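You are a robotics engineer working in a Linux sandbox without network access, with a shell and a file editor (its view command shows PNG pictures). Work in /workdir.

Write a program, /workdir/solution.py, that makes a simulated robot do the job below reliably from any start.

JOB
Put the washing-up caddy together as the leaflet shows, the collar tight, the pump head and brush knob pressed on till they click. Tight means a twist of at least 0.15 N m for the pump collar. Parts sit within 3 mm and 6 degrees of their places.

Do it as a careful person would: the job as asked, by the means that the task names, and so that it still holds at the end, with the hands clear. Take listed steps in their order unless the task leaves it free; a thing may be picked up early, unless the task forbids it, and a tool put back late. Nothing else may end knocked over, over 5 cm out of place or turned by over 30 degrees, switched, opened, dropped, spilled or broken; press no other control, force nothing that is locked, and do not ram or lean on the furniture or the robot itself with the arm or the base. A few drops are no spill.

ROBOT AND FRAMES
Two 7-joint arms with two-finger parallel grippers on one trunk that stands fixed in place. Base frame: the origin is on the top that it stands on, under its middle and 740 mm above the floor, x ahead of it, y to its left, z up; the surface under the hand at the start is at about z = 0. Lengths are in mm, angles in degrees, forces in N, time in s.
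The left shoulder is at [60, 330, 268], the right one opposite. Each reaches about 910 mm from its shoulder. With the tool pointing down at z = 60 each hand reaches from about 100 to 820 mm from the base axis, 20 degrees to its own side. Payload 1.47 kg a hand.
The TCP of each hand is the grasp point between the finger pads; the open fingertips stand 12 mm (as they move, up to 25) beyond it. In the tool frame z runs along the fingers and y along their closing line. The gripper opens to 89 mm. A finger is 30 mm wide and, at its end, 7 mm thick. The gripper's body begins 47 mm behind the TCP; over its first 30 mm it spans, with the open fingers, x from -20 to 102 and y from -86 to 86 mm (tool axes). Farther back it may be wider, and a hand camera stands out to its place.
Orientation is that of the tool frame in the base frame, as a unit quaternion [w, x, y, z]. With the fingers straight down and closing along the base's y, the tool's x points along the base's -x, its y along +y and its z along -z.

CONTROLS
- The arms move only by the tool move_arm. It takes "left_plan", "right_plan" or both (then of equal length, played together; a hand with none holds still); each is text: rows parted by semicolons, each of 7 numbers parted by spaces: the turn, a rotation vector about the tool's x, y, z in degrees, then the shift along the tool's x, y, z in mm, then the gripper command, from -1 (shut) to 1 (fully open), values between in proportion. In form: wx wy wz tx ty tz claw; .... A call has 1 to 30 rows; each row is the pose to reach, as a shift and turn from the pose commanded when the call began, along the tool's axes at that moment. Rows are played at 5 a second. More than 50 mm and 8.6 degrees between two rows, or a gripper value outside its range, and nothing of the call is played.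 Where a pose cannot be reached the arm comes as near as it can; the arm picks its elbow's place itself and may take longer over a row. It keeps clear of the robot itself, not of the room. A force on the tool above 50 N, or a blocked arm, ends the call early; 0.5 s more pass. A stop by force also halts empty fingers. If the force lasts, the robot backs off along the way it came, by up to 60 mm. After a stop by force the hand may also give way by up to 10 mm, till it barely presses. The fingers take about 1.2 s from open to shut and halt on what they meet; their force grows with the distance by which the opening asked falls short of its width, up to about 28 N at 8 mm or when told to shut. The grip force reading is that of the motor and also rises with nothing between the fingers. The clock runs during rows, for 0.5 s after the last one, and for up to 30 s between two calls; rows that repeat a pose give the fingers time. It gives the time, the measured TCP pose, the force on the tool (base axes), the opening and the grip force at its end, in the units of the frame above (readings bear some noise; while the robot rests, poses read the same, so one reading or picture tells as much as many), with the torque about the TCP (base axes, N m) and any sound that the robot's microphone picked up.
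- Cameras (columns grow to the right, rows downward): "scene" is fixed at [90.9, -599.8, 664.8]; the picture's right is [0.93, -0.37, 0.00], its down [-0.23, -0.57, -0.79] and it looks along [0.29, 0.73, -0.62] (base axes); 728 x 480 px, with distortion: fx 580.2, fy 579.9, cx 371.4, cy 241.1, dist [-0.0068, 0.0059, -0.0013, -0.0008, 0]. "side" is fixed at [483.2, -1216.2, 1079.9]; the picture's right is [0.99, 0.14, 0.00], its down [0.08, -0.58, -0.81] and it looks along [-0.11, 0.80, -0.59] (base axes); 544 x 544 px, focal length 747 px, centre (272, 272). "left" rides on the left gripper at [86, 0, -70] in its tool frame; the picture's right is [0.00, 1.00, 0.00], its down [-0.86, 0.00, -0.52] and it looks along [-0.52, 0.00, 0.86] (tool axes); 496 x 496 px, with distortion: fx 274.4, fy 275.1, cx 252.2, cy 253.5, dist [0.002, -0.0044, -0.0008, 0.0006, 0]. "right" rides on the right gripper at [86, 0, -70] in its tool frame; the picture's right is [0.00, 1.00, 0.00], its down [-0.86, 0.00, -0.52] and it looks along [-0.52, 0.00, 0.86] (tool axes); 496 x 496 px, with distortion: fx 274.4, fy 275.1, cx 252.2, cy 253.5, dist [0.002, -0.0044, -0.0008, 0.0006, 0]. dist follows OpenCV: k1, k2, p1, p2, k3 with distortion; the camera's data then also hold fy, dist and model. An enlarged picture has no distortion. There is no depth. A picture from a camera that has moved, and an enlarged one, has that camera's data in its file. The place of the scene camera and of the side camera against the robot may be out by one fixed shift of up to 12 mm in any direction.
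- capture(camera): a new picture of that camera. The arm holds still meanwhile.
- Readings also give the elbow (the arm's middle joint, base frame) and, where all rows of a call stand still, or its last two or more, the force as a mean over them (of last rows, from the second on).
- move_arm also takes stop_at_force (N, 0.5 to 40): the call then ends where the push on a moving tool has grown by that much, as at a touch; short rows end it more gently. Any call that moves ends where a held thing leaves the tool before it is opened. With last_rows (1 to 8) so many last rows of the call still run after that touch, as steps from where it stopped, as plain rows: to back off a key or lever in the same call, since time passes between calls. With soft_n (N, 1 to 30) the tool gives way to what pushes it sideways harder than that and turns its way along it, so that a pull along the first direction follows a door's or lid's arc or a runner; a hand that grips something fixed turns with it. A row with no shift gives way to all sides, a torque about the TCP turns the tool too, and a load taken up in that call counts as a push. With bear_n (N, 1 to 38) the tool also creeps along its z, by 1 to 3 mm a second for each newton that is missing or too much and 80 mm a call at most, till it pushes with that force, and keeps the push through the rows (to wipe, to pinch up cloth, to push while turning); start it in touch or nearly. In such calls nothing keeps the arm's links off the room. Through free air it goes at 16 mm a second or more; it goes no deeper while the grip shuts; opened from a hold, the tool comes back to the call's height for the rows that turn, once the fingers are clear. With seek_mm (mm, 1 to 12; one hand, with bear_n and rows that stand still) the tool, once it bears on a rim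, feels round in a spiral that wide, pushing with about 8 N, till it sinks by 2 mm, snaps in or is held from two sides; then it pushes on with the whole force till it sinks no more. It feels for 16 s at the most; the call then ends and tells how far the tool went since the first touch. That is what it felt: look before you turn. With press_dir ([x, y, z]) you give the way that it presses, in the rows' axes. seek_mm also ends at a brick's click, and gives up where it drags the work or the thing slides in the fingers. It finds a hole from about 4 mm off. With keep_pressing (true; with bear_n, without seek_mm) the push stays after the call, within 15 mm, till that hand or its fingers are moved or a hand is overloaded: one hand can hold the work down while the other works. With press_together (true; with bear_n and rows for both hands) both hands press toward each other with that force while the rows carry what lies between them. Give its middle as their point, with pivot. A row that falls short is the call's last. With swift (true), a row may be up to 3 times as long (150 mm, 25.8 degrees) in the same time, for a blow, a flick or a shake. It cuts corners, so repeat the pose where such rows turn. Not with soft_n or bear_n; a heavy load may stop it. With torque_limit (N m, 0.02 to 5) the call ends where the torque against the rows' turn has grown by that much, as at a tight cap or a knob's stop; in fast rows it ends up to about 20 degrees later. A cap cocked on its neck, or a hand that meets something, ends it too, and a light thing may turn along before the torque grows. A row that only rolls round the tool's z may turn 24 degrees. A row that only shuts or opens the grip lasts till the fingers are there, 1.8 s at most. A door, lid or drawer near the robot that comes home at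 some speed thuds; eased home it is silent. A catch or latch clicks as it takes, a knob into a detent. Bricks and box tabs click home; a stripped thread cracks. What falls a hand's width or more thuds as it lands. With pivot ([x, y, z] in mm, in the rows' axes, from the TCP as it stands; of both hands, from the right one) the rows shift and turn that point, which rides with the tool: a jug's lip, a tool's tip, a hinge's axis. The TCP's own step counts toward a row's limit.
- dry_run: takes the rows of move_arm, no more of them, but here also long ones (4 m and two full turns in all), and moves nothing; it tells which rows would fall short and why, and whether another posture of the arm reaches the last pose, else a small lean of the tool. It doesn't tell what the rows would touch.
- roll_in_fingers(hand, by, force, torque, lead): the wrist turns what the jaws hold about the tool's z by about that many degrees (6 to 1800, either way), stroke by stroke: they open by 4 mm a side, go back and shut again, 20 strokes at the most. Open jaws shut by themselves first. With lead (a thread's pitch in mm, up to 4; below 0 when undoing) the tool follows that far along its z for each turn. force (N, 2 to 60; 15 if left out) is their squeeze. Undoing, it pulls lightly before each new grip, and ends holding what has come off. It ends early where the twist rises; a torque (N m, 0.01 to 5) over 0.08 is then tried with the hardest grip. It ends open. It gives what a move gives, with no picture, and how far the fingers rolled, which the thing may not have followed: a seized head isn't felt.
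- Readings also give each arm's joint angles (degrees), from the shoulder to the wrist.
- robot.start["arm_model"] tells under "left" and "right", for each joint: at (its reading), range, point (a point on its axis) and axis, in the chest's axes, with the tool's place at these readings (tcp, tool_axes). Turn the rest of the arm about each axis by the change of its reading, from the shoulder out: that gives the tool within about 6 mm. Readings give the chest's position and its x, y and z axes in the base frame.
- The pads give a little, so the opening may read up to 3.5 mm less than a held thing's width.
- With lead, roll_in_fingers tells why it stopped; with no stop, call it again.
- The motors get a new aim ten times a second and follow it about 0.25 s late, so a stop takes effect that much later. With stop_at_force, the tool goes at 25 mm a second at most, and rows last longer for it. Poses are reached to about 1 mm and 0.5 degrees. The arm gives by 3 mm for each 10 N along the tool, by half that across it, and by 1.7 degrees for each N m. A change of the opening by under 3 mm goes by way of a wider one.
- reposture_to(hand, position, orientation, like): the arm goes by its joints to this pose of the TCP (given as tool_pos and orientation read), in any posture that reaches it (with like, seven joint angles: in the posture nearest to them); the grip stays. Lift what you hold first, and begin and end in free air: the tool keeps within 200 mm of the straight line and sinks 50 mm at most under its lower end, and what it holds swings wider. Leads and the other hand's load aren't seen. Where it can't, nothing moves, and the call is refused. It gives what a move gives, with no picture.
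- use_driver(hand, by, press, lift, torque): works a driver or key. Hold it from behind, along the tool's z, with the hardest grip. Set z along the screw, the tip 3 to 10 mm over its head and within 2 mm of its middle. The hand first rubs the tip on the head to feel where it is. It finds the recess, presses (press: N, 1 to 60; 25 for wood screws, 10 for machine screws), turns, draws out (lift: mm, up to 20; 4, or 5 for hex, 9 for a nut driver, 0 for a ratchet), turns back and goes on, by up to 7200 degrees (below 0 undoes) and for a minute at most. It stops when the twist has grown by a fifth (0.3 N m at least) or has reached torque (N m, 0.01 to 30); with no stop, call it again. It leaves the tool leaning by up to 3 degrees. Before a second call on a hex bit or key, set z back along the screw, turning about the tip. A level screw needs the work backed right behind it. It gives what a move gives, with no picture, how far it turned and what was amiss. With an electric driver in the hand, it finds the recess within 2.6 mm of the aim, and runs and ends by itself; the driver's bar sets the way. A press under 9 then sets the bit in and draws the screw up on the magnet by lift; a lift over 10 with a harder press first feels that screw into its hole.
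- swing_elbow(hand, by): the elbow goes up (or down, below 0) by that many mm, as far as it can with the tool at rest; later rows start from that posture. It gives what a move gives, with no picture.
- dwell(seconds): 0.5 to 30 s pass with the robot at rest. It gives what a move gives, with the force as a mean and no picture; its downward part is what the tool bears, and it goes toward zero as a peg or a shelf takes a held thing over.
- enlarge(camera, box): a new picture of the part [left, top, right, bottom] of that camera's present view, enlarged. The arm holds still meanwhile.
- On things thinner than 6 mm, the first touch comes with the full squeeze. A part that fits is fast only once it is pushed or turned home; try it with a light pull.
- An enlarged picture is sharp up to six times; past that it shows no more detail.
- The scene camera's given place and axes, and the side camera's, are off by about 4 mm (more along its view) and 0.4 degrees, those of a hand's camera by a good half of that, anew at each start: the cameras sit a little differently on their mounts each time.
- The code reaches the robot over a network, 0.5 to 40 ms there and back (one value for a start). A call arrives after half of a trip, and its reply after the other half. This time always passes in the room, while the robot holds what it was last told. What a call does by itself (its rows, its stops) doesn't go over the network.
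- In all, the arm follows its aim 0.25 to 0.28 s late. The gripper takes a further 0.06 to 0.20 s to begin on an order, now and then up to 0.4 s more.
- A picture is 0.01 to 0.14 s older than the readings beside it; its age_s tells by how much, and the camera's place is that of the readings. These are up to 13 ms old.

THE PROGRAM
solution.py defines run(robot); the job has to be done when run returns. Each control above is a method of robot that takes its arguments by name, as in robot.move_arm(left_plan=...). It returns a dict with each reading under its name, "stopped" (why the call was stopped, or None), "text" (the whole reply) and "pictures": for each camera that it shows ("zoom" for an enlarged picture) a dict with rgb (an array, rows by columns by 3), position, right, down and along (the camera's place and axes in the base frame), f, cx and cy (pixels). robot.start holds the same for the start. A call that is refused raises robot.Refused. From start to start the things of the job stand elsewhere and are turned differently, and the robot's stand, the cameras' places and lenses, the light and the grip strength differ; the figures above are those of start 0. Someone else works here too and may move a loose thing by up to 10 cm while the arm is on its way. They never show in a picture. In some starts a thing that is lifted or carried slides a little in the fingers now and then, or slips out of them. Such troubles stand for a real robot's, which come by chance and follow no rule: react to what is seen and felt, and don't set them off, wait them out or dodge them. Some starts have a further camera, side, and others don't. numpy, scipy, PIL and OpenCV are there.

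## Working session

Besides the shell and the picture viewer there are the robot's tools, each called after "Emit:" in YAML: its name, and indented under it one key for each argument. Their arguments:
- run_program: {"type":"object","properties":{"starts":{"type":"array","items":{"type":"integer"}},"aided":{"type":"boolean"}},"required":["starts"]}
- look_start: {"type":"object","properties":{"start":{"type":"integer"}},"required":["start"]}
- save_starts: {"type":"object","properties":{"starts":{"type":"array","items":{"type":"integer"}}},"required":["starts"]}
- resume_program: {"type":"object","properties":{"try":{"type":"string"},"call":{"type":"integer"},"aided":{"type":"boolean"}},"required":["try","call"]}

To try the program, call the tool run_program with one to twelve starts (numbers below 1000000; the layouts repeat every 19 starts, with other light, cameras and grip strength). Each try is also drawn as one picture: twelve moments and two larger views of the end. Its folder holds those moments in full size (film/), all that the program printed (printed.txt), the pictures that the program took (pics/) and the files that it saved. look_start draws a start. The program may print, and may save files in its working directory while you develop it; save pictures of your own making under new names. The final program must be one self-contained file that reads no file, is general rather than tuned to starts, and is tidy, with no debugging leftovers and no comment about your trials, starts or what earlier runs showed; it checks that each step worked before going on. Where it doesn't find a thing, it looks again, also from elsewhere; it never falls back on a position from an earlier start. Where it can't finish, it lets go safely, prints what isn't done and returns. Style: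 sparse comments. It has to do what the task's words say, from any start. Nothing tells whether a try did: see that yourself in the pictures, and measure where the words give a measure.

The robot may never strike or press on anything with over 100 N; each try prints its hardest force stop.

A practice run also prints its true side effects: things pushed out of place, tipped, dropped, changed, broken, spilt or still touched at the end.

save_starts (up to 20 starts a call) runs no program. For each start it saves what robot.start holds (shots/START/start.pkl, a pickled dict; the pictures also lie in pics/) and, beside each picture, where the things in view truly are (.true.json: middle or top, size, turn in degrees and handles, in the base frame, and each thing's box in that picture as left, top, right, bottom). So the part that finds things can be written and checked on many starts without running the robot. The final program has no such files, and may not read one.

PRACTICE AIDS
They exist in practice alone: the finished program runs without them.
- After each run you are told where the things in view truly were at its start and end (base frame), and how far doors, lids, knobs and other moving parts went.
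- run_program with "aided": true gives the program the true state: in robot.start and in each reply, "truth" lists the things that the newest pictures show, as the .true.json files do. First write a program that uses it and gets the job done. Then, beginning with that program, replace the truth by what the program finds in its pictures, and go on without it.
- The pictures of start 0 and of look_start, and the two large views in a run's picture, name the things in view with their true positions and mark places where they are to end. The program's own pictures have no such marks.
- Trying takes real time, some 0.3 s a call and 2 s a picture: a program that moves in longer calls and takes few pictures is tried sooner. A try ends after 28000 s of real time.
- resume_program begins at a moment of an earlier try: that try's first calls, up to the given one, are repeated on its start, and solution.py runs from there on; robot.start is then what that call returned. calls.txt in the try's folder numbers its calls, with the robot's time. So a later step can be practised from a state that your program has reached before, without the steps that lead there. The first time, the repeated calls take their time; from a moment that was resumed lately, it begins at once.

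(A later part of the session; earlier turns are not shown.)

```bash
cd /workdir && cat src/65_plan.py src/70_rig.py
```

```text
# ---------------------------------------------------------------- choosing grasps

Reach = collections.namedtuple('Reach', 'arm grasp opening before posture cost')
STANDOFF, HOVER = 70.0, 14.0


def backed(T, by):
    """Tool poses drawn back along the fingers."""
    return T @ pose(-np.multiply.outer(by, Z))


@functools.lru_cache(None)
def grasps(part):
    """Ways to hold a part, best first, as the tool's pose in the part's frame; twins are left out."""
    found = []
    for rank, (width, a, b, closings) in enumerate([*part.holds, *part.handles]):
        line, tip, turns = np.linspace(a, b, 25), tip_reach(width), []
        for y in closings:
            z = unit(y[2] * y - Z + 1e-6 * X)
            turns.append(np.transpose([cross(y, z), y, z]) @ rot(Y, np.arange(-165, 181, 15)))
        places = lattice([0, -6, 6, -11, 11, -13, 13], [0], tip - np.array([-1, 1, 2.5, 4, 5.5, 7, 10, 14, 18]))
        tools = (pose(line[12], np.concatenate(turns))[:, None] @ pose(-places)).reshape(-1, 4, 4)
        touch = apply(inv(tools), line)
        on_pad = (np.abs(touch[..., 0]) < 14) & (touch[..., 2] < tip - 0.5) & (touch[..., 2] > tip - 32)
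        span = length(line[0] - line[-1])
        overlap = on_pad.mean(1) * span
        side, _, height = (touch * on_pad[..., None]).sum(1).T / np.maximum(on_pad.sum(1), 1)
        cost = (15 * rank + 0.7 * angle(tools[:, :3, 2], -Z) + 40 * np.maximum(1 - overlap / min(span, 20), 0)
                + 1.5 * np.abs(side) + 4 * np.maximum(7 - (tip - height), 0) + 0.3 * np.maximum(tip - height - 12, 0))
        good = np.flatnonzero((overlap > 5) & (tip - height > 2))
        good = good[finger_solids(round(width + 1.6)).at(backed(tools[good], -0.8)).clearance(part.solids, 1) > 0]
        good = good[palm_solids(round(width)).at(tools[good]).clearance(part.solids, 4) > 3]
        found += [Grasp(tools[k], width, cost[k], rank < len(part.holds)) for k in good]
    return sorted(found, key=lambda grasp: grasp.cost)


def way_in(tools, opening, obstacles):
    """The clearance of the open hand as it comes to each of these poses along its fingers."""
    way = backed(tools[:, None], np.array([0, 8, 20, 35, 50, STANDOFF]))
    return hand_solids(opening).at(way).clearance(obstacles, 10).min(1)


def way_out(load, T, obstacles, ways=(Z,), most=220):
    """The nearest pose at which the load is well clear, on the straight way from T that scrapes least."""
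    distances, ends = np.arange(0, most, 10), []
    for way in ways:
        poses = shifted(T, distances[:, None] * way)
        room = load.at(poses).clearance(obstacles, MARGIN + 4)
        end = np.argmax(room >= room.max() - 1)
        scraping = np.maximum(min(room[0], 2) - room[:end + 1], 0).sum()
        ends.append((distances[end] + 20 * scraping - 10 * room[end], poses[end]))
    return min(ends, key=lambda end: end[0])[1]


def cheapest(reaches):
    """The best of the first few; more are tried while all are costly."""
    best = None
    for count, reach in enumerate(filter(None, reaches), 1):
        best = min(best or reach, reach, key=lambda each: each.cost)
        if count >= 8 or best.cost < 14 + 6 * count:
            break
    return best


class Planner:
    """Finds ways to take a part up, to pass it from hand to hand and to set it down."""

    def __init__(self, rig, part, goals):
        self.arms, self.part, self.goals = rig.arms, part, goals
        frail = joined(other.solids.at(other.pose) for other in rig.scene.others(part) if other.clicks)
        self.things = TOP + STAND + rig.scene.solids(part) + frail.grown(2) + joined(arm.column for arm in self.arms)
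        self.cloths, self.least_room = rig.scene.cloths, 1.2
        self.room = {arm: rig.obstacles(arm, parked=True, but=[part]) for arm in self.arms}

    def tools_at(self, places, grasp, upmost, margin):
        """The tool's poses for a grasp of the part at these places, where the shut hand has room."""
        tools = places @ grasp.tool
        tools = tools[tools[:, 2, 2] < upmost]
        return tools[hand_solids(grasp.width).at(tools).clearance(self.things, margin + 1) > margin]

    @staticmethod
    def crowding(arm, tool, opening):
        """A cost for going so near the robot's own parts that it may refuse to."""
        parts = arm.column + arm.other.column + arm.other.body(arm.other.home, Solids())
        return 10 * (10 - way_in(tool[None], opening, parts.grown(20))[0])

    def taking(self, grasp):
        return self.tools_at(self.part.pose @ self.part.twins, grasp, -0.25, self.least_room)

    def leaving(self, grasp):
        return self.tools_at(self.goals, grasp, 0.3, 2.0)

    def picks(self, grasp, arms):
        """The best way for each arm to take the part where it lies."""
        tools = self.taking(grasp)
        lying = self.part.solids.at(self.part.pose)
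        options = []
        for play in (14, 7):
            opening = min(grasp.width + play, 89)
            free = tools[way_in(tools, opening, self.things + lying) > self.least_room]
            over = hand_solids(opening).at(shifted(free, 7 * Z))
            costs = (14 - play + 0.2 * angle(free[:, :3, 2], -Z) + 4 * (8 - over.clearance(self.things, 8))
                     + np.minimum(40, 4 * (5 - over.clearance(self.cloths, 5))))
            options += [(cost, T, opening) for cost, T in zip(costs, free)]

        def reaches(arm):
            for cost, T, opening in sorted(options, key=lambda option: option[0] + arm.bother(option[1])):
                before = way_out(hand_solids(opening), backed(T, STANDOFF), self.things + self.cloths, [-T[:3, 2]], 60)
                q, strain = arm.posture(before, self.room[arm] + lying, hand_solids(opening),
                                        then=[T, shifted(T, 45 * Z)])
                if q is not None:
                    cost += 0.4 * strain + self.crowding(arm, T, opening)
                    yield Reach(arm, grasp._replace(tool=inv(self.part.pose) @ T), opening, before, q, cost)

        return list(filter(None, (cheapest(reaches(arm)) for arm in arms)))

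    def placing(self, arm, grasp):
        """The best way for an arm to bring the part, held so, to one of the goals."""
        tools = self.leaving(grasp)
        opening = min(grasp.width + 10, 89)
        down = shifted(tools[:, None], np.arange(0, self.part.entry + 30, 10)[:, None] * Z)
        palm_room = palm_solids(round(grasp.width)).at(down).clearance(self.things, 12).min(1)
        finger_room = finger_solids(round(grasp.width)).at(down).clearance(self.things, 10).min(1)
        room = np.min([way_in(tools, opening, self.things), palm_room, finger_room], 0)
        costs = 5 * np.maximum(7 - room, 0) + 3 * (12 - palm_room)
        load = hand_solids(grasp.width) + self.part.solids.at(inv(grasp.tool))

        def reaches():
            options = zip(costs[room > 2], tools[room > 2])
            for cost, T in sorted(options, key=lambda option: option[0] + arm.bother(option[1])):
                before = way_out(load, shifted(T, (self.part.entry + HOVER) * Z), self.things + self.cloths)
                q, strain = arm.posture(before, self.room[arm], load, then=[T, backed(T, STANDOFF)])
                if q is not None:
                    cost += 0.4 * strain + self.crowding(arm, T, opening)
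                    yield Reach(arm, grasp._replace(tool=T), opening, before, q, cost)

        return cheapest(reaches())

    def direct(self):
        """The best pick from which the same hand can go on to the goal."""
        best, least, tries = None, np.inf, 25
        for grasp in grasps(self.part):
            if grasp.cost + 35 > least or tries == 0:
                break
            if grasp.firm and len(self.taking(grasp)) and len(self.leaving(grasp)):
                tries -= best is not None
                for pick in self.picks(grasp, self.arms):
                    placing = self.placing(pick.arm, grasp)
                    if placing and grasp.cost + pick.cost + placing.cost < least:
                        least = grasp.cost + pick.cost + placing.cost
                        best = pick._replace(cost=least)
        return best

    def seconds(self):
        """Plain grasps that leave room at the goal, each with all its twins."""
        plain = [grasp for grasp in grasps(self.part) if grasp.firm and grasp.cost < 125 and grasp.tool[2, 2] < 0.1]
        plain = [grasp for grasp in plain if round(angle(grasp.tool[:3, 2], -Z)) % 30 == 0 and len(self.leaving(grasp))]
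        return [(grasp, self.part.twins[::1 if self.part.period else 2] @ grasp.tool) for grasp in plain]

    def partners(self, held, most=np.inf):
        """Grasps for a second hand that keep clear of the one that holds the part, best first."""
        fingers = finger_solids(round(held.width)).at(held.tool)
        holder = hand_solids(held.width).at(held.tool)
        leaving = hand_solids(held.width + 14).at(backed(held.tool, np.arange(0, 60, 12)))
        for start in range(0, len(self.seconds), 40):
            some = self.seconds[start:start + 40]
            twins = np.array([tools for _, tools in some])
            clear = {width: finger_solids(round(width)).at(twins).clearance(fingers, 3) > 1.8
                     for width in {grasp.width for grasp, _ in some}}
            for k, (grasp, tools) in enumerate(some):
                if grasp.cost > most:
                    return
                tools, opening = tools[clear[grasp.width][k]], min(grasp.width + 14, 89)
                if len(tools):
                    tools = tools[way_in(tools, opening, holder) > 1.8]
                    tools = tools[leaving.at(inv(tools)[:, None]).clearance(hand_solids(grasp.width), 3).min(1) > 1.8]
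                    for T in tools[np.argsort(-hand_solids(opening).at(backed(tools, 5)).clearance(holder))][:2]:
                        yield grasp._replace(tool=T)

    def indirect(self):
        """The best pick after which the part can be passed to the other hand."""
        firsts, found = [], []
        for grasp in grasps(self.part):
            slip = grasp.cost - 0.7 * angle(grasp.tool[:3, 2], -Z)
            tools = self.taking(grasp) if slip < 130 else ()
            if len(tools):
                firsts.append((slip + 0.8 * angle(tools[:, :3, 2], -Z).min(), grasp))
        for own, grasp in sorted(firsts, key=lambda first: first[0]):
            least = min([pick.cost for pick in found], default=300)
            if own + 40 > least or len(found) >= 6 and least < 200 or len(found) >= 30:
                break
            partner = next(self.partners(grasp, least - own - 20), None)
            for pick in self.picks(grasp, self.arms) if partner else ():
                if self.placing(pick.arm.other, partner):
                    found.append(pick._replace(cost=own + pick.cost + partner.cost))
        return min(found, key=lambda pick: pick.cost, default=None)

    def first(self):
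        """How to take the part up: so that one hand can fit it, unless that is very awkward."""
        for self.least_room in (1.2, 0.1):
            direct = self.direct()
            indirect = None if direct and direct.cost < 220 else self.indirect()
            if direct or indirect:
                return indirect if not direct or indirect and indirect.cost + 60 < direct.cost else direct
        return None

    def meeting(self, giver, held):
        """Where the hands can meet: the giver's posture there, and the way of the other hand to the part."""
        taker, load = giver.other, giver.load()
        for partner in itertools.islice((grasp for grasp in self.partners(held) if self.placing(taker, grasp)), 6):
            a, b = held.tool[:3, 2], partner.tool[:3, 2]
            across = unit(a - b)
            under = unit(cross(cross(across, a + b - 0.01 * held.tool[:3, 0]), across))
            upright = np.transpose([-giver.side * Y, -Z, giver.side * X]) @ [across, under, cross(across, under)]
            opening, meetings = min(partner.width + 14, 89), []
            for z, x, yaw, roll in itertools.product((190, 250, 320), (300, 230), (0, 25, -25),
                                                     (0, 45, -45, 90, -90, 135, -135, 180)):
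                R = rot(Z, yaw) @ rot(Y, roll) @ upright
                T = pose([x, 0, z] - R @ self.part.mesh.middle, R)
                giving, taking = T @ held.tool, T @ partner.tool
                q, strain = giver.posture(giving, self.room[giver], load, then=[backed(giving, 60)])
                if q is not None:
                    before = backed(taking, STANDOFF)
                    p, more = taker.posture(before, self.room[taker] + giver.body(q), hand_solids(opening),
                                            then=[taking])
                    if p is not None:
                        meetings.append((q, Reach(taker, partner, opening, before, p, strain + more + 0.3 * z)))
                        if len(meetings) == 4:
                            break
            if meetings:
                return min(meetings, key=lambda meeting: meeting[1].cost)
        return None, None


# ---------------------------------------------------------------- looking for things

SEEN, PLAIN = 0.36, 0.48
SURVEYS = ([(320, 500, -60), (290, 260, -10), (360, 20, 20)],
           [(430, 440, 0), (250, 430, -120), (300, 150, -90), (250, 60, -170), (440, 150, -30)])


class Lost(Exception):
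    """A thing that the job needs is nowhere to be seen."""


def outer_points(thing, T):
    vertices = thing.mesh.vertices
    return apply(T, vertices[np.linspace(0, len(vertices) - 1, 40).astype(int)])


class Rig:
    """The robot, and what it knows of the table."""

    def __init__(self, robot):
        self.robot, self.reading, self.scene = robot, robot.start, Scene()
        self.random, self.calibrated = np.random.default_rng(0), False
        self.setbacks = self.doubts = 0
        self.arms = [Arm(self, hand) for hand in HANDS]

    def whim(self):
        """A chance cost, so that what has failed is not simply done the same way again."""
        return self.random.uniform(0, 8 * min(self.setbacks, 4))

    def call(self, control, **arguments):
        reply = getattr(self.robot, control)(**arguments)
        if 'left_tool_pos' in reply:
            self.reading = reply
        return reply

    def obstacles(self, arm, parked=False, but=()):
        but = [*but, *(each.part for each in self.arms)]
        return (TOP + STAND + self.scene.solids(*but) + self.scene.cloths + self.scene.ceiling(*but)
                + arm.other.column + arm.other.body(arm.other.home if parked else None).grown(10))

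    def free_arms(self, point):
        return sorted((arm for arm in self.arms if not arm.part), key=lambda arm: -arm.side * point[1])

    def look(self, arm, points, targets, apart=(), elevation=55, distance=200, spare=Solids()):
        """Brings a camera to where it sees the points, from another side than the given places do."""
        centre, obstacles = (points.min(0) + points.max(0)) / 2, self.obstacles(arm) + spare
        blinds = arm.other.blinds() + arm.column + STAND + self.scene.solids(*targets) + self.scene.cloths
        tools, costs, now = [], [], arm.tool[:3, 3]
        _, spread, axes = np.linalg.svd((points - points.mean(0))[:, :2], full_matrices=False)
        edge_on = axes[0] * (spread[1] < 0.1 * spread[0])
        for azimuth, high in itertools.product(range(0, 360, 20), (25, 35, 45, 57, 70, 82)):
            out = rot(Z, azimuth) @ rot(Y, -high) @ X
            cost = (250 * blinds.hides(centre + distance * out, points).mean() + abs(high - elevation)
                    + 120 * abs(out[:2] @ edge_on) + sum(2.5 * max(65 - angle(out, eye - centre), 0) for eye in apart))
            for further, roll in itertools.product((0, 60, 130), (0, 50, -50)):
                R = rot(out, roll) @ rot(Z, azimuth + 180) @ DOWN @ rot(Y, high - 70)
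                T = pose(centre + (distance + further) * out - R @ CAMERA[:3, 3], R)
                crossing = max(arm.side * (arm.other.tool[1, 3] - T[1, 3]), 0)
                tools.append(T)
                costs.append(cost + 0.2 * further + 0.08 * abs(roll) + 0.06 * length(T[:3, 3] - now) + crossing
                             + arm.bother(T))

        def postures():
            options = []
            for k in np.argsort(costs):
                if len(options) >= 12 or len(options) >= 2 and costs[k] + 20 > options[0][0]:
                    yield options.pop(0)[1]
                q, strain = arm.posture(tools[k], obstacles, arm.load())
                if q is not None:
                    options = sorted(options + [(costs[k] + 0.35 * strain, q)], key=lambda option: option[0])
            yield from (q for _, q in options)

        return any(arm.travel(q) for q in itertools.islice(postures(), 6))

    def inspect(self, points, size, targets, count=2, arms=None, **where):
        """Pictures of the points from different sides."""
        centre, views = (points.min(0) + points.max(0)) / 2, []
        for arm in arms or self.free_arms(centre):
            arm.other.park()
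            while len(views) < count and self.look(arm, points, targets, [view.eye for view in views], **where):
                views.append(arm.picture(centre, size))
            if len(views) == count:
                break
        return views

    def survey(self, places):
        views = []
        for arm in self.free_arms(Y):
            arm.other.park()
            for x, y, yaw in places:
                q, _ = arm.posture(pose([x, y * arm.side, 385], rot(Z, yaw * arm.side) @ DOWN), self.obstacles(arm))
                if q is not None and arm.travel(q):
                    views += arm.panorama()
            if arm.table_colour is None:
                colours = [view.colours()[::8, ::8].reshape(-1, 3) for view in views if view.arm is arm]
                arm.table_colour = np.median(np.vstack(colours), 0)
        return views

    def confirm(self, thing, T, least):
        """Takes a close look at a place, and notes how the thing lies if it is there."""
        size = 2 * thing.mesh.radius + 50
        views = self.inspect(outer_points(thing, T), size, [thing], distance=max(200, size))
        score, T = self.scene.settle(thing, T, views)
        note('confirm', thing, score, T, views=views)
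        if score > least:
            self.scene.put(thing, T)
        return thing.sure

    def search(self, thing, views, area, trust=np.inf, least=PLAIN):
        """Looks for a thing in these pictures, and goes to see the likeliest places unless one scores over trust."""
        tried = []
        for any_way in (False, True)[:1 + isinstance(thing, Part)]:
            fits = self.scene.candidates(thing, views, area, any_way)
            for score, T in fits:
                middle = apply(T, thing.mesh.middle)
                if score < 0.25 or len(tried) >= 2 + 2 * any_way:
                    break
                if all(length(middle - other) > 20 for other in tried):
                    tried.append(middle)
                    note('search', thing, score, T)
                    if score > trust and not any_way and T[2, 2] > 0.99:
                        self.scene.put(thing, T)
                    if thing.sure or self.confirm(thing, T, least):
                        return True
        return False

    def locate(self, thing):
        """Finds a thing anew: near where it last was, else on the whole table."""
        thing.sure = False
        for least, elevation in ((PLAIN, 75), (SEEN, 50)):
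            if thing.pose is not None:
                centre = thing.middle * [1, 1, 0] + 20 * Z
                around = centre + lattice(steps(90, 45), steps(90, 45), [20])
                views = self.inspect(around, 330 + thing.mesh.radius, [], elevation=elevation, distance=300)
                if self.search(thing, views, square(centre, 150), least=least):
                    return
            if any(self.search(thing, self.survey(places), TABLE, least=least) for places in SURVEYS[::-1]):
                return
        raise Lost(f'the {thing.name} is not to be found')

    def calibrate(self, survey):
        base = self.scene.base
        for _ in range(3):
            views = [view for view in survey if view.frames(outer_points(base, base.pose)).mean() > 0.7]
            for arm in self.arms:
                views += self.inspect(outer_points(base, base.pose), 260, [base], 3, [arm], distance=230)
            miss = calibrate(self.arms, base, views, self.scene.others(base))
            note('calibrated', base, miss, base.pose, views=views)
            if miss < 0.5:
                self.calibrated = True
                return
            survey = []
            self.locate(base)
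        raise Lost('the pictures of the base do not agree')

    def take_stock(self):
        """Finds everything on the table."""
        scene = self.scene
        for arm in self.arms:
            arm.move(shifted(arm.tool, max(370 - arm.tool[2, 3], 0) * Z), 30)
            arm.grip(89)
        views = self.survey(SURVEYS[0])
        for thing in (scene.leaflet, scene.base, *scene.packings, *scene.parts):
            areas = [TABLE]
            if thing is scene.leaflet:
                areas = [TABLE * [0, 0.6] + [[420, 0], [720, 0]]]
            elif thing in scene.parts[4:]:
                areas.insert(0, square(scene.packings[1].middle, 130))
            if not thing.sure and not any(self.search(thing, views, area, PLAIN) for area in areas):
                self.locate(thing)
            if thing is scene.base and not self.calibrated:
                self.calibrate(views)
            if thing is scene.packings[0]:
                scene.turn_packing(views)
        scene.find_cloths(views)
```

```bash
cd /workdir && cat src/60_arm.py src/55_scene.py
```

```text
# ---------------------------------------------------------------- arms

MARGIN = 14.0
JOINT_EFFORT = np.array([1, 1, 1, 1, 0.7, 0.7, 0.4])
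JOINT_REACH = np.radians([650, 650, 450, 550, 300, 300, 140])
Grasp = collections.namedtuple('Grasp', 'tool width cost firm')


class Trouble(Exception):
    """A step that did not work; the part is looked for and taken up anew."""


class Arm:
    def __init__(self, rig, hand):
        self.rig, self.hand = rig, hand
        start = rig.reading
        self.chain = Chain(start['arm_model'][hand], pose(start['chest position'], np.transpose(start['chest axes'])))
        self.links = link_solids(self.chain)
        self.column = (drum(64, 0, 14) + drum(50, 0, 300)).at(pose(self.chain.shoulder * [1, 1, 0]))
        self.side = np.sign(self.chain.shoulder[1])
        self.aim, self.asked = self.tool, self.width
        self.part = self.grasp = self.held_width = self.firm = self.table_colour = None
        self.lens = start['pictures'][hand]
        self.pixels = len(self.lens['rgb'])
        self.mount = self.offset = np.eye(4)
        self.refused = self.shunned = np.zeros((0, 7))
        self.trail = collections.deque(maxlen=14)
        postures = self.chain.postures(pose([320, 500 * self.side, 380], rot(Z, -60 * self.side) @ DOWN))
        self.home = postures[np.argmin(self.strain(postures))]

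    def read(self, name):
        return np.array(self.rig.reading[f'{self.hand}_{name}'], float)

    @property
    def tool(self):
        return pose(self.read('tool_pos'), Rotation.from_quat(np.roll(self.read('orientation'), -1)).as_matrix())

    @property
    def joints(self):
        return self.read('joint angles')

    @property
    def width(self):
        return float(self.read('width'))

    @property
    def other(self):
        return next(arm for arm in self.rig.arms if arm is not self)

    def load(self):
        """The hand with what it holds, in the tool frame."""
        return hand_solids(self.width) + (self.part.solids.at(self.grasp) if self.part else Solids())

    def body(self, q=None, load=None):
        links = self.chain.links(self.joints if q is None else q)
        hand = (self.load() if load is None else load).at(links[6] @ self.chain.tool)
        return hand + joined(solids.at(links[i]) for i, solids in self.links.items())

    def blinds(self):
        return self.body(load=Solids()) + hand_solids(self.width).at(self.tool) + self.column

    def clearance(self, q, obstacles, load=None):
        """How far the arm keeps from the obstacles; from itself, any gap counts as ample."""
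        load = self.load() if load is None else load
        links = self.chain.links(q)
        tool = links[6] @ self.chain.tool
        own = [load.at(inv(links[i]) @ tool).clearance(self.links[i], 1) for i in (1, 3, 4)]
        wrist = self.links[4].at(links[4]) + self.links[5].at(links[5])
        own.append(wrist.at(inv(links[1])).clearance(self.links[1], 1))
        free = np.minimum(self.body(q, load).clearance(obstacles), (load.at(tool) + wrist).clearance(self.column))
        own = np.min(own, 0)
        return np.where(own > 0, free, np.minimum(free, MARGIN - 1 + own / 2))

    def allowed(self, q):
        """Which postures are unlike those that the robot would not take."""
        return (np.abs(q[:, None] - self.refused).max(2) > 4).all(1)

    def shun(self, q):
        self.shunned = np.vstack([self.shunned, q])

    def strain(self, q):
        """How awkward postures are: near a joint's end, twisted, or with the elbow low."""
        elbow = apply(self.chain.links(q)[2], [self.chain.elbow])[..., 0, :]
        twist = np.abs(q[..., [0, 2, 4]])
        return (3 * np.maximum(25 - self.chain.margin(q), 0) + 0.2 * (565 - elbow[..., 2])
                + twist @ [0, 0.25, 0.1] + np.maximum(twist - [90, 55, 75], 0) @ [0.3, 0.5, 1.0])

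    def effort(self, q):
        return length((q - self.joints) * JOINT_EFFORT)

    def bother(self, T):
        """A quick guess at how awkward a tool pose is."""
        outward = unit((T[:3, 3] - self.chain.shoulder) * [1, 1, 0])
        return (0.3 * max(angle(T[:3, 0], outward) - 105, 0) + 0.02 * angle(T[:3, 0], self.tool[:3, 0])
                + 0.1 * angle(T[:3, 2], outward - 2 * Z) + self.rig.whim())

    def posture(self, T, obstacles, load=None, margin=MARGIN, then=()):
        """The easiest free posture for T, from which the tool can go straight on to other poses; and its cost."""
        x, y, _ = apply(T, -200 * Z)
        behind_trunk = x < 40 and self.side * y < 40
        if behind_trunk or load is not None and load.at(T).clearance(obstacles, margin) < margin:
            return None, np.inf
        postures = self.chain.postures(T)
        postures = postures[(self.chain.margin(postures) > 6) & self.allowed(postures)]
        if not len(postures):
            return None, np.inf
        cost = (self.strain(postures) + 0.25 * self.effort(postures) + 2 * self.rig.whim()
                + 100 * (np.abs(postures[:, None] - self.shunned).max(2) < 25).sum(1))
        order = np.argsort(cost)
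        for some in (order[:4], order[4::4]):
            if len(some):
                good = self.clearance(postures[some], obstacles, load) >= margin
                for further in then:
                    if good.any():
                        q = self.chain.follow(postures[some], further)
                        good &= (self.chain.margin(q) > 5) & (np.abs(q - postures[some]).max(1) < 50)
                        good &= self.clearance(q, obstacles, Solids()) >= MARGIN
                if good.any():
                    return postures[some[good][0]], cost[some[good][0]]
        return None, np.inf

    def stations(self, ends, obstacles, scatter):
        """Free postures that a way between two others might go through."""
        tools, random = self.chain.forward(ends), self.rig.random
        lifts = [[up * Z - back * T[:3, 2] for T in tools]
                 for up, back in ((25, 0), (50, 0), (85, 0), (130, 0), (200, 0), (300, 0), (0, 50), (60, 110))]
        tight = ends[self.clearance(ends, obstacles) < MARGIN + 1.5]
        if len(tight):
            lifts += [2 * [rot(Z, a) @ [35, 0, 25]] for a in range(0, 360, 45)]
        lifted = self.chain.follow(np.tile(ends, (len(lifts), 1)), shifted(tools, np.array(lifts)).reshape(-1, 4, 4))
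        nudged = tight[:, None] + 14 * np.vstack([np.eye(7), -np.eye(7)])
        known = np.vstack([lifted, *nudged, self.home, *self.trail])
        blends = random.uniform(size=(60, 7))
        mixed = random.choice(known, 60) * blends + random.choice(known, 60) * (1 - blends)
        stations = np.vstack([known, mixed + random.normal(0, scatter, mixed.shape)])
        x, _, z = self.chain.forward(stations)[:, :3, 3].T
        stations = stations[(self.chain.margin(stations) > 4) & (x > -150) & (z < 700)]
        return stations[self.clearance(stations, obstacles) >= MARGIN]

    def passable(self, a, b, obstacles, room_a, room_b):
        """Whether the straight line of the joints is free; near its ends, the room that is there will do."""
        travel = np.abs(b - a) @ JOINT_REACH
        share = np.linspace(0, 1, int(travel / 18) + 2)
        needed = np.minimum(np.minimum(room_a + 0.1 * travel * share, room_b + 0.1 * travel * (1 - share)), MARGIN)
        q = a + share[:, None] * (b - a)
        return self.allowed(q[1:]).all() and all((self.clearance(q[some], obstacles) >= needed[some]).all()
                                                 for some in (slice(len(q) // 16, None, len(q) // 8 + 1), slice(None)))

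    def route(self, goal, obstacles):
        """Postures to go through, in straight lines of the joints, on a short free way to the goal."""
        ends = np.array([self.joints, goal])
        for scatter in (12, 25, 35, 45):
            nodes = np.vstack([ends, self.stations(ends, obstacles, scatter)])
            room = np.r_[self.clearance(ends, obstacles) - 1.5, np.full(len(nodes) - 2, MARGIN)]
            cost, checked = length((nodes[:, None] - nodes) * JOINT_EFFORT) + 6, set()
            for _ in range(250):
                distance, before = dijkstra(cost, indices=1, return_predecessors=True)
                if distance[0] > 1e5:
                    break
                way = [0]
                while way[-1] != 1:
                    way.append(before[way[-1]])
                for i, j in set(zip(way, way[1:])) - checked:
                    if not self.passable(nodes[i], nodes[j], obstacles, room[i], room[j]):
                        cost[i, j] = cost[j, i] = 1e6
                        break
                    checked.add((i, j))
                else:
                    return nodes[way]
        return None

    def reposture(self, q, T):
        """Goes straight by the joints to q, which reaches T; what the robot refuses is tried in halves."""
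        try:
            reply = self.call(T, 'reposture_to', hand=self.hand, position=T[:3, 3].tolist(), like=q.tolist(),
                              orientation=np.roll(Rotation.from_matrix(T[:3, :3]).as_quat(), 1).tolist())
        except self.rig.robot.Refused as refusal:
            note('refused', self.hand, q.round(), refusal)
            if self.effort(q) > 15:
                half = (self.joints + q) / 2
                return self.reposture(half, self.chain.forward(half)) and self.reposture(q, T)
            self.refused = np.vstack([self.refused, q])
            return False
        if reply['stopped']:
            raise Trouble(f'the {self.hand} arm was stopped on its way: {reply["stopped"]}')
        self.trail.append(self.joints)
        return np.abs(self.joints - q).max() < 20

    def travel(self, goal, T=None):
        """Goes to a posture, ending exactly at T if that is given. Tells whether it got there."""
        for _ in range(3):
            way = self.route(goal, self.rig.obstacles(self))
            if way is None:
                break
            stops = [a + share * (b - a) for a, b in zip(way, way[1:])
                     for share in np.linspace(0, 1, int(np.max(np.abs(b - a) * JOINT_EFFORT) / 45) + 2)[1:]]
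            for q in stops:
                if not self.reposture(q, T if q is stops[-1] and T is not None else self.chain.forward(q)):
                    break
            if self.stands_like(goal):
                return True
        return False

    def stands_like(self, q):
        now, then = self.chain.links(self.joints), self.chain.links(q)
        return gap(now[3], then[3])[1] < 20 and np.less(gap(self.tool, then[6] @ self.chain.tool), (12, 4)).all()

    @property
    def parked(self):
        return self.effort(self.home) < 12

    def park(self):
        if not (self.parked or self.part or self.travel(self.home)):
            if not ((self.other.parked or self.other.travel(self.other.home)) and self.travel(self.home)):
                raise Trouble(f'the {self.hand} arm finds no way back')

    def call(self, goal, control, **arguments):
        """Calls a control and keeps track of the commanded pose, round which the tool lands with some scatter."""
        start = self.tool
        reply = self.rig.call(control, **arguments)
        tool = self.tool
        if "row's line" in str(reply['stopped']):
            run = (goal - self.aim)[:3, 3]
            self.aim = between(self.aim, goal, np.clip((tool - self.aim)[:3, 3] @ run / (run @ run + 1e-9), 0, 1))
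        elif reply['stopped'] or goal is None:
            self.aim = tool
        elif length(self.read('force')) > 3.5:
            self.aim = goal
        else:
            self.aim = tool if np.greater(gap(tool, goal), (5, 1.5)).any() else between(goal, tool, 0.08)
        if self.part and self.part.clicks and 'snap' in reply['text']:
            self.part.fast = True
        self.check_hold(between(start, tool, 0.5))
        self.other.check_hold(self.other.tool)
        return reply

    def check_hold(self, tool):
        if self.part and self.width < self.held_width / 2:
            part, self.part = self.part, None
            part.pose = tool @ self.grasp
            raise Trouble(f'the {part.name} slipped out of the fingers')

    def play(self, rows, **options):
        claw = np.clip(self.asked / 44.5 - 1, -1, 1)
        plan = '; '.join(' '.join(f'{x:.3f}' for x in (*row, claw)) for row in rows)
        goal = self.aim @ pose(rows[-1][3:], from_rotvec(rows[-1][:3]))
        return self.call(goal, 'move_arm', **{f'{self.hand}_plan': plan}, **options)

    def move(self, T, step=15.0, **options):
        """Goes straight to T in rows of that length."""
        change = inv(self.aim) @ T
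        whole = np.concatenate([rotvec(change[:3, :3]), change[:3, 3]])
        count = int(max(length(whole[3:]) / step, length(whole[:3]) / min(step / 2, 8))) + 1
        return self.play(np.linspace(0, whole, min(count, 30) + 1)[1:], **options)

    def go(self, T, step=15.0, **options):
        reply = self.move(T, step, **options)
        if gap(self.tool, T)[0] > 4 and not reply['stopped']:
            reply = self.move(T, 4, stop_at_force=6)
        if gap(self.tool, T)[0] > 6:
            raise Trouble(f'the {self.hand} hand stopped short: {reply["stopped"]}')

    def feel_to(self, T, step):
        """Goes to T where there is little room; nothing should be met on the way."""
        self.move(T, step, stop_at_force=5)
        if gap(self.aim, T)[0] > 2:
            raise Trouble(f'the {self.hand} hand met something on its way')

    def press(self, T, step, force):
        """Goes down to T or till the force is reached, and leaves no load on the tool."""
        if not self.move(T, step, stop_at_force=force)['stopped'] and self.tool[2, 3] - T[2, 3] > 1.5:
            self.move(shifted(T, (self.tool[2, 3] - T[2, 3] - 0.5) * Z), 3)

    def push(self, way, force):
        """Pushes down what has about that far to go."""
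        self.press(shifted(self.aim, -(way + 0.6 * force) * Z), 2, force)

    def grip(self, opening):
        self.asked = opening
        if abs(self.width - opening) > 1.2:
            self.play([np.zeros(6)])

    def hold(self, part, grasp):
        self.part, self.grasp, self.held_width, self.firm = part, inv(grasp.tool), self.width, grasp.firm
        part.fast = False

    @property
    def held(self):
        return Grasp(inv(self.grasp), self.held_width, 0, self.firm)

    def let_go(self, opening):
        """Open the fingers; gives the part that they held."""
        part, self.part = self.part, None
        part.pose = self.tool @ self.grasp
        self.grip(opening)
        return part

    def enlarge(self, low, high):
        reply = self.rig.call('enlarge', camera=self.hand, box=[int(round(x)) for x in (*low, *high)])
        return View(reply['pictures']['zoom'], self, self.blinds() + self.other.blinds() + STAND)

    def picture(self, centre, size):
        """A picture of a region of that size."""
        seen = apply(inv(self.tool @ CAMERA), centre)
        scale = self.lens['f'] / max(seen[2], 1)
        half = np.clip(size / 2 * scale, self.pixels / 12, self.pixels / 2)
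        middle = np.clip(seen[:2] * scale + [self.lens['cx'], self.lens['cy']], half, self.pixels - half)
        return self.enlarge(middle - half, middle + half)

    def panorama(self):
        """Two pictures that cover the view down to the fingers."""
        return [self.enlarge(self.pixels * np.array([left, 0]), self.pixels * np.array([left + 0.6, 0.6]))
                for left in (0, 0.4)]


# ---------------------------------------------------------------- what is on the table

TABLE = np.array([[40, -640], [640, 640]])
TOP = box([-400, -900, -200], [1200, 900, 0])
STAND = (rod([0, 0, 0], [-110, 0, 900], 25) + drum(50, 0, 45) + box([-95, -30, 0], [70, 30, 112])
         + box([-400, 730, 0], [1200, 900, 1200]) + box([-400, -900, 0], [1200, -730, 1200]))


def square(centre, half):
    return np.array([centre[:2] - half, centre[:2] + half])


def tint_share(tint, views, points, within, others):
    """Of the views that show each point, the share in which the tint is within that distance of it."""
    near = np.zeros((len(views), len(points)), bool)
    for view, row in zip(views, near):
        framed = view.frames(points)
        pixels, depth = view.project(points[framed])
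        columns, rows = np.round(pixels).astype(int).T
        row[framed] = view.tinted(tint)[rows, columns] * depth / view.f <= within
    share = near.any(0).astype(float)
    some = np.flatnonzero(share)
    shown = np.array([view.shows(points[some], others) for view in views])
    share[some] = (shown & near[:, some]).sum(0) / np.maximum(shown.sum(0), 1)
    return share


def spun(thing, ups, step):
    """Orientations with each of the directions up, at all headings that look different."""
    yaw_step = min(30, np.degrees(1.4 * step / thing.mesh.radius))
    turns = []
    for up in unit(ups):
        span = (thing.period or 1) if abs(up[2]) > 0.999 else 360
        turns.append(rot(Z, np.linspace(0, span, int(np.ceil(span / yaw_step)), endpoint=False)) @ align(up, Z))
    return np.concatenate(turns)


def all_ups(thing, step):
    """Directions in the thing's frame, that many degrees apart, less those that look the same."""
    ups = []
    for tilt in np.arange(0, 180.1, step):
        count = int(thing.period * np.sin(np.radians(tilt)) / step) + 1
        ups += list(rot(Z, np.linspace(0, thing.period, count, endpoint=False)) @ rot(Y, tilt) @ Z)
    return ups


def standing(thing, turns):
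    """Poses with these orientations, the mark over the origin and the lowest point level with it."""
    low = (turns[:, 2] @ thing.mesh.vertices.T).min(1)
    return pose(-(turns @ thing.mark) * [1, 1, 0] - low[:, None] * Z, turns)


class Scene:
    def __init__(self):
        self.base, self.leaflet, *self.packings = self.fixtures = make_fixtures()
        self.parts = make_parts(self.base)
        self.things, self.cloths = (*self.fixtures, *self.parts), Solids()

    def others(self, thing=None):
        return [other for other in self.things
                if other.sure and other is not thing and (self.base.sure or not other.fitted)]

    def solids(self, *but):
        return joined(other.solids.at(other.pose) for other in self.others() if other not in but)

    def ceiling(self, *but):
        """The room that things may take up whose places are not known."""
        unknown = [2 * thing.mesh.radius for thing in self.things if not thing.sure and thing not in but]
        solids = box([0, -900, 0], [900, 900, min(35 + max(unknown), 150)]) if unknown else Solids()
        if self.leaflet.sure:
            return solids + box([self.leaflet.pose[0, 3] + 96, -900, 0], [1200, 900, 1200])
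        return solids + box([420, -900, 0], [1200, 900, 280]) + box([630, -900, 0], [1200, 900, 1200])

    def put(self, thing, T):
        """Notes where a thing is; the base takes the fitted parts along."""
        if thing is self.base:
            for part in self.parts:
                if part.fitted:
                    part.pose = T @ inv(thing.pose) @ part.pose
        thing.pose, thing.sure = T, True

    def fit(self, part):
        seat = self.base.pose @ part.seat
        part.pose, part.fitted = pose([*apply(part.pose, part.mark)[:2], seat[2, 3] - part.thread], seat[:3, :3]), True

    def seat(self, part):
        """Where a part is to go, given how its parent stands."""
        T = self.base.pose @ part.seat
        if part.parent is not self.base:
            T[:2, 3] = part.parent.pose[:2, 3]
        return T

    def level(self, xy, thing):
        """The height of what a thing would stand on."""
        level = np.zeros(len(xy))
        for support in (self.base, *self.packings):
            if support.sure and isinstance(thing, Part):
                solids = support.solids.at(support.pose)
                for frame, half in zip(solids.frames, solids.half):
                    inside = np.abs(apply(inv(frame), np.c_[xy, level])[:, :2]) < half[:2] + 1
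                    level = np.maximum(level, inside.all(1) * (frame[2, 3] + half[2]))
        return level

    def scan(self, thing, views, area, any_way=False):
        """Scored poses in an area for a thing that rests as it mostly does, or that lies any way."""
        others = self.others(thing)
        step = np.clip(thing.mesh.radius / 14, 3.0, 9.0) * (1.3 if any_way else 1)
        xy = lattice(*[np.arange(low, high, step) for low, high in np.transpose(area)])
        floor = np.c_[xy, self.level(xy, thing)]
        if any_way:
            groups = [(up, (-6, 0, 7)) for up in all_ups(thing, 22.5)]
            beside = rot(Z, np.arange(0, 360, 45)) @ X * 0.7 * thing.mesh.radius
            bridged = [np.c_[xy, self.level(xy + off[:2], thing)] for off in beside]
            floor = np.unique(np.vstack([floor, *bridged]), axis=0)
        else:
            groups = [(up, (sink,)) for up, sink in thing.rests]
        guesses = []
        for up, sinks in groups:
            shapes = standing(thing, spun(thing, [up], step))
            if thing is self.leaflet:
                shapes = shapes[shapes[:, 0, 1] > 0.9]
            spots = np.vstack([floor - sink * Z for sink in sinks])
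            if thing.tint:
                marks = spots + apply(shapes[0], thing.mark)[2] * Z
                spots = spots[tint_share(thing.tint, views, marks, 7, others) > 0.6]
            tiles = np.floor((spots[:, :2] - area[0]) / (40 * step)) @ [1, 1000]
            for tile in np.unique(tiles):
                some = spots[tiles == tile]
                guesses += peaks(match(thing, views, shapes, some, step, others), shapes, some)
        taken = self.solids(thing, self.base, *self.packings)
        guesses = sorted(guesses, key=lambda guess: -guess[0])[:600]
        if guesses:
            free = thing.solids.at(np.array([T for _, T in guesses])).clearance(taken, 0) > -6
            guesses = list(itertools.compress(guesses, free))
        if not any_way:
            return best_fits(thing, views, others, guesses, RESTING, step, 9)
        return [self.grounded(thing, *fit) for fit in best_fits(thing, views, others, guesses, FREE, step, 9)]

    def grounded(self, thing, score, T):
        """A fit lifted out of what the thing lies on; one that is deep in it loses score."""
        if T[2, 2] > 0.98 and thing.rests[0][1]:
            return score, T
        ground, vertices = TOP + self.solids(*self.parts), apply(T, thing.mesh.vertices)
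        depth = -Solids(pose(vertices), np.zeros((len(vertices), 5))).clearance(ground, 1)
        T = shifted(T, np.clip(depth, 0, 2.5) * Z)
        return score + 0.02 * min(thing.solids.at(T).clearance(ground, 1) + 1, 0), T

    def polish(self, thing, T, views):
        """The scored pose near T of a thing that may lie any way."""
        for step in thing.mesh.radius / np.array([16, 40]):
            swings = from_rotvec(lattice(*3 * [steps(2, 1)]) * np.degrees(1.3 * step / thing.mesh.radius))
            score, T = track(thing, T, views, self.others(thing), lattice(*3 * [steps(4, 1)]) * step, max(step, 1),
                             about(apply(T, thing.mesh.middle), swings))
        return self.grounded(thing, score, T)

    def on_seat(self, part, views):
        """The scored pose of a part that is in its seat or partly so."""
        seat = self.seat(part)
        offsets = lattice(steps(2, 1), steps(2, 1), [0])
        leans = from_rotvec(lattice(steps(2, 2), steps(2, 2), [0]))
        turns = about(seat[:3, 3], rot(Z, steps(180, 10)) if part.period == 360 else leans)
        return max((track(part, shifted(seat, lift * Z), views, self.others(part), offsets, 1.7, turns)
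                    for lift in np.arange(-part.thread, min(part.entry, 30) + 2, 3)), key=lambda fit: fit[0])

    def candidates(self, thing, views, area, any_way=False):
        fits = self.scan(thing, views, area, any_way)
        has_seat = isinstance(thing, Part) and self.base.sure and (thing.parent is self.base or thing.parent.fitted)
        if has_seat and not any_way:
            xy = self.seat(thing)[:2, 3]
            if (xy > area[0] - 10).all() and (xy < area[1] + 10).all():
                fits.append(self.on_seat(thing, views))
        return sorted(fits, key=lambda fit: -fit[0])

    def settle(self, thing, T, views):
        """The best scored pose about T, sought again round each better one."""
        best = 0, T
        for _ in range(3):
            centre = apply(best[1], thing.mark)
            fits = self.candidates(thing, views, square(centre, 16))
            if isinstance(thing, Part):
                loose = [best] + fits[:2] + self.candidates(thing, views, square(centre, 16), any_way=True)[:2]
                fits += [(score - 0.04, T) for score, T in (self.polish(thing, T, views) for _, T in loose)]
            elif thing is self.base:
                fits += [self.laden(T, views) for _, T in fits[:3]]
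            best = max([best] + fits, key=lambda fit: fit[0])
            if best[0] < 0.3 or length((apply(best[1], thing.mark) - centre)[:2]) < 4:
                break
        return best

    def laden(self, T, views):
        """The scored pose of the base near T, with the fitted parts standing in it."""
        load = [copy.copy(part) for part in self.parts if part.fitted]
        for part in load:
            part.pose = T @ inv(self.base.pose) @ part.pose
        offsets = lattice(steps(4, 1), steps(4, 1), [0])
        return track(self.base, T, views, self.others(self.base) + load, offsets, 1.0, stiffness=RESTING)

    def turn_packing(self, views):
        """Tells the ends of the pump's packing apart, by its stand and by the pump in it."""
        packing, pump = self.packings[0], self.parts[1]
        offsets = lattice(steps(4, 2), steps(4, 2), [0])

        def score(T):
            packing.pose = T
            in_stand, _ = track(pump, T @ pose(PUMP_HOLE), views, self.others(pump), offsets, 2.0, stiffness=RESTING)
            return 4 * agreement(packing, T, views, self.others(packing)) + in_stand

        packing.pose = max(packing.pose @ turn(Z, [0, 180]), key=score)

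    def find_cloths(self, views):
        """Boxes round the garments, in two layers."""
        step, self.cloths = 8, Solids()
        axes = [np.arange(low, high, step) for low, high in ((0, 700), (-800, 800))]
        for tint, (z, top) in itertools.product(CLOTHS, ((12, 30), (42, 72))):
            points = lattice(*axes, [z])
            filled = tint_share(tint, views, points, 2, self.others()).reshape(len(axes[0]), -1) > 0.8
            labels, count = ndimage.label(ndimage.binary_opening(filled))
            for label in range(1, count + 1):
                cells = points[labels.ravel() == label]
                if len(cells) > 20:
                    frame = turn(Z, heading(np.linalg.svd(cells - cells.mean(0), full_matrices=False)[2][0]))
                    cells = apply(inv(frame), cells)
                    for piece in np.array_split(cells[np.argsort(cells[:, 0])], 3):
                        self.cloths += box([*piece.min(0)[:2] - 3, 0], [*piece.max(0)[:2] + 3, top], 8).at(frame)
```

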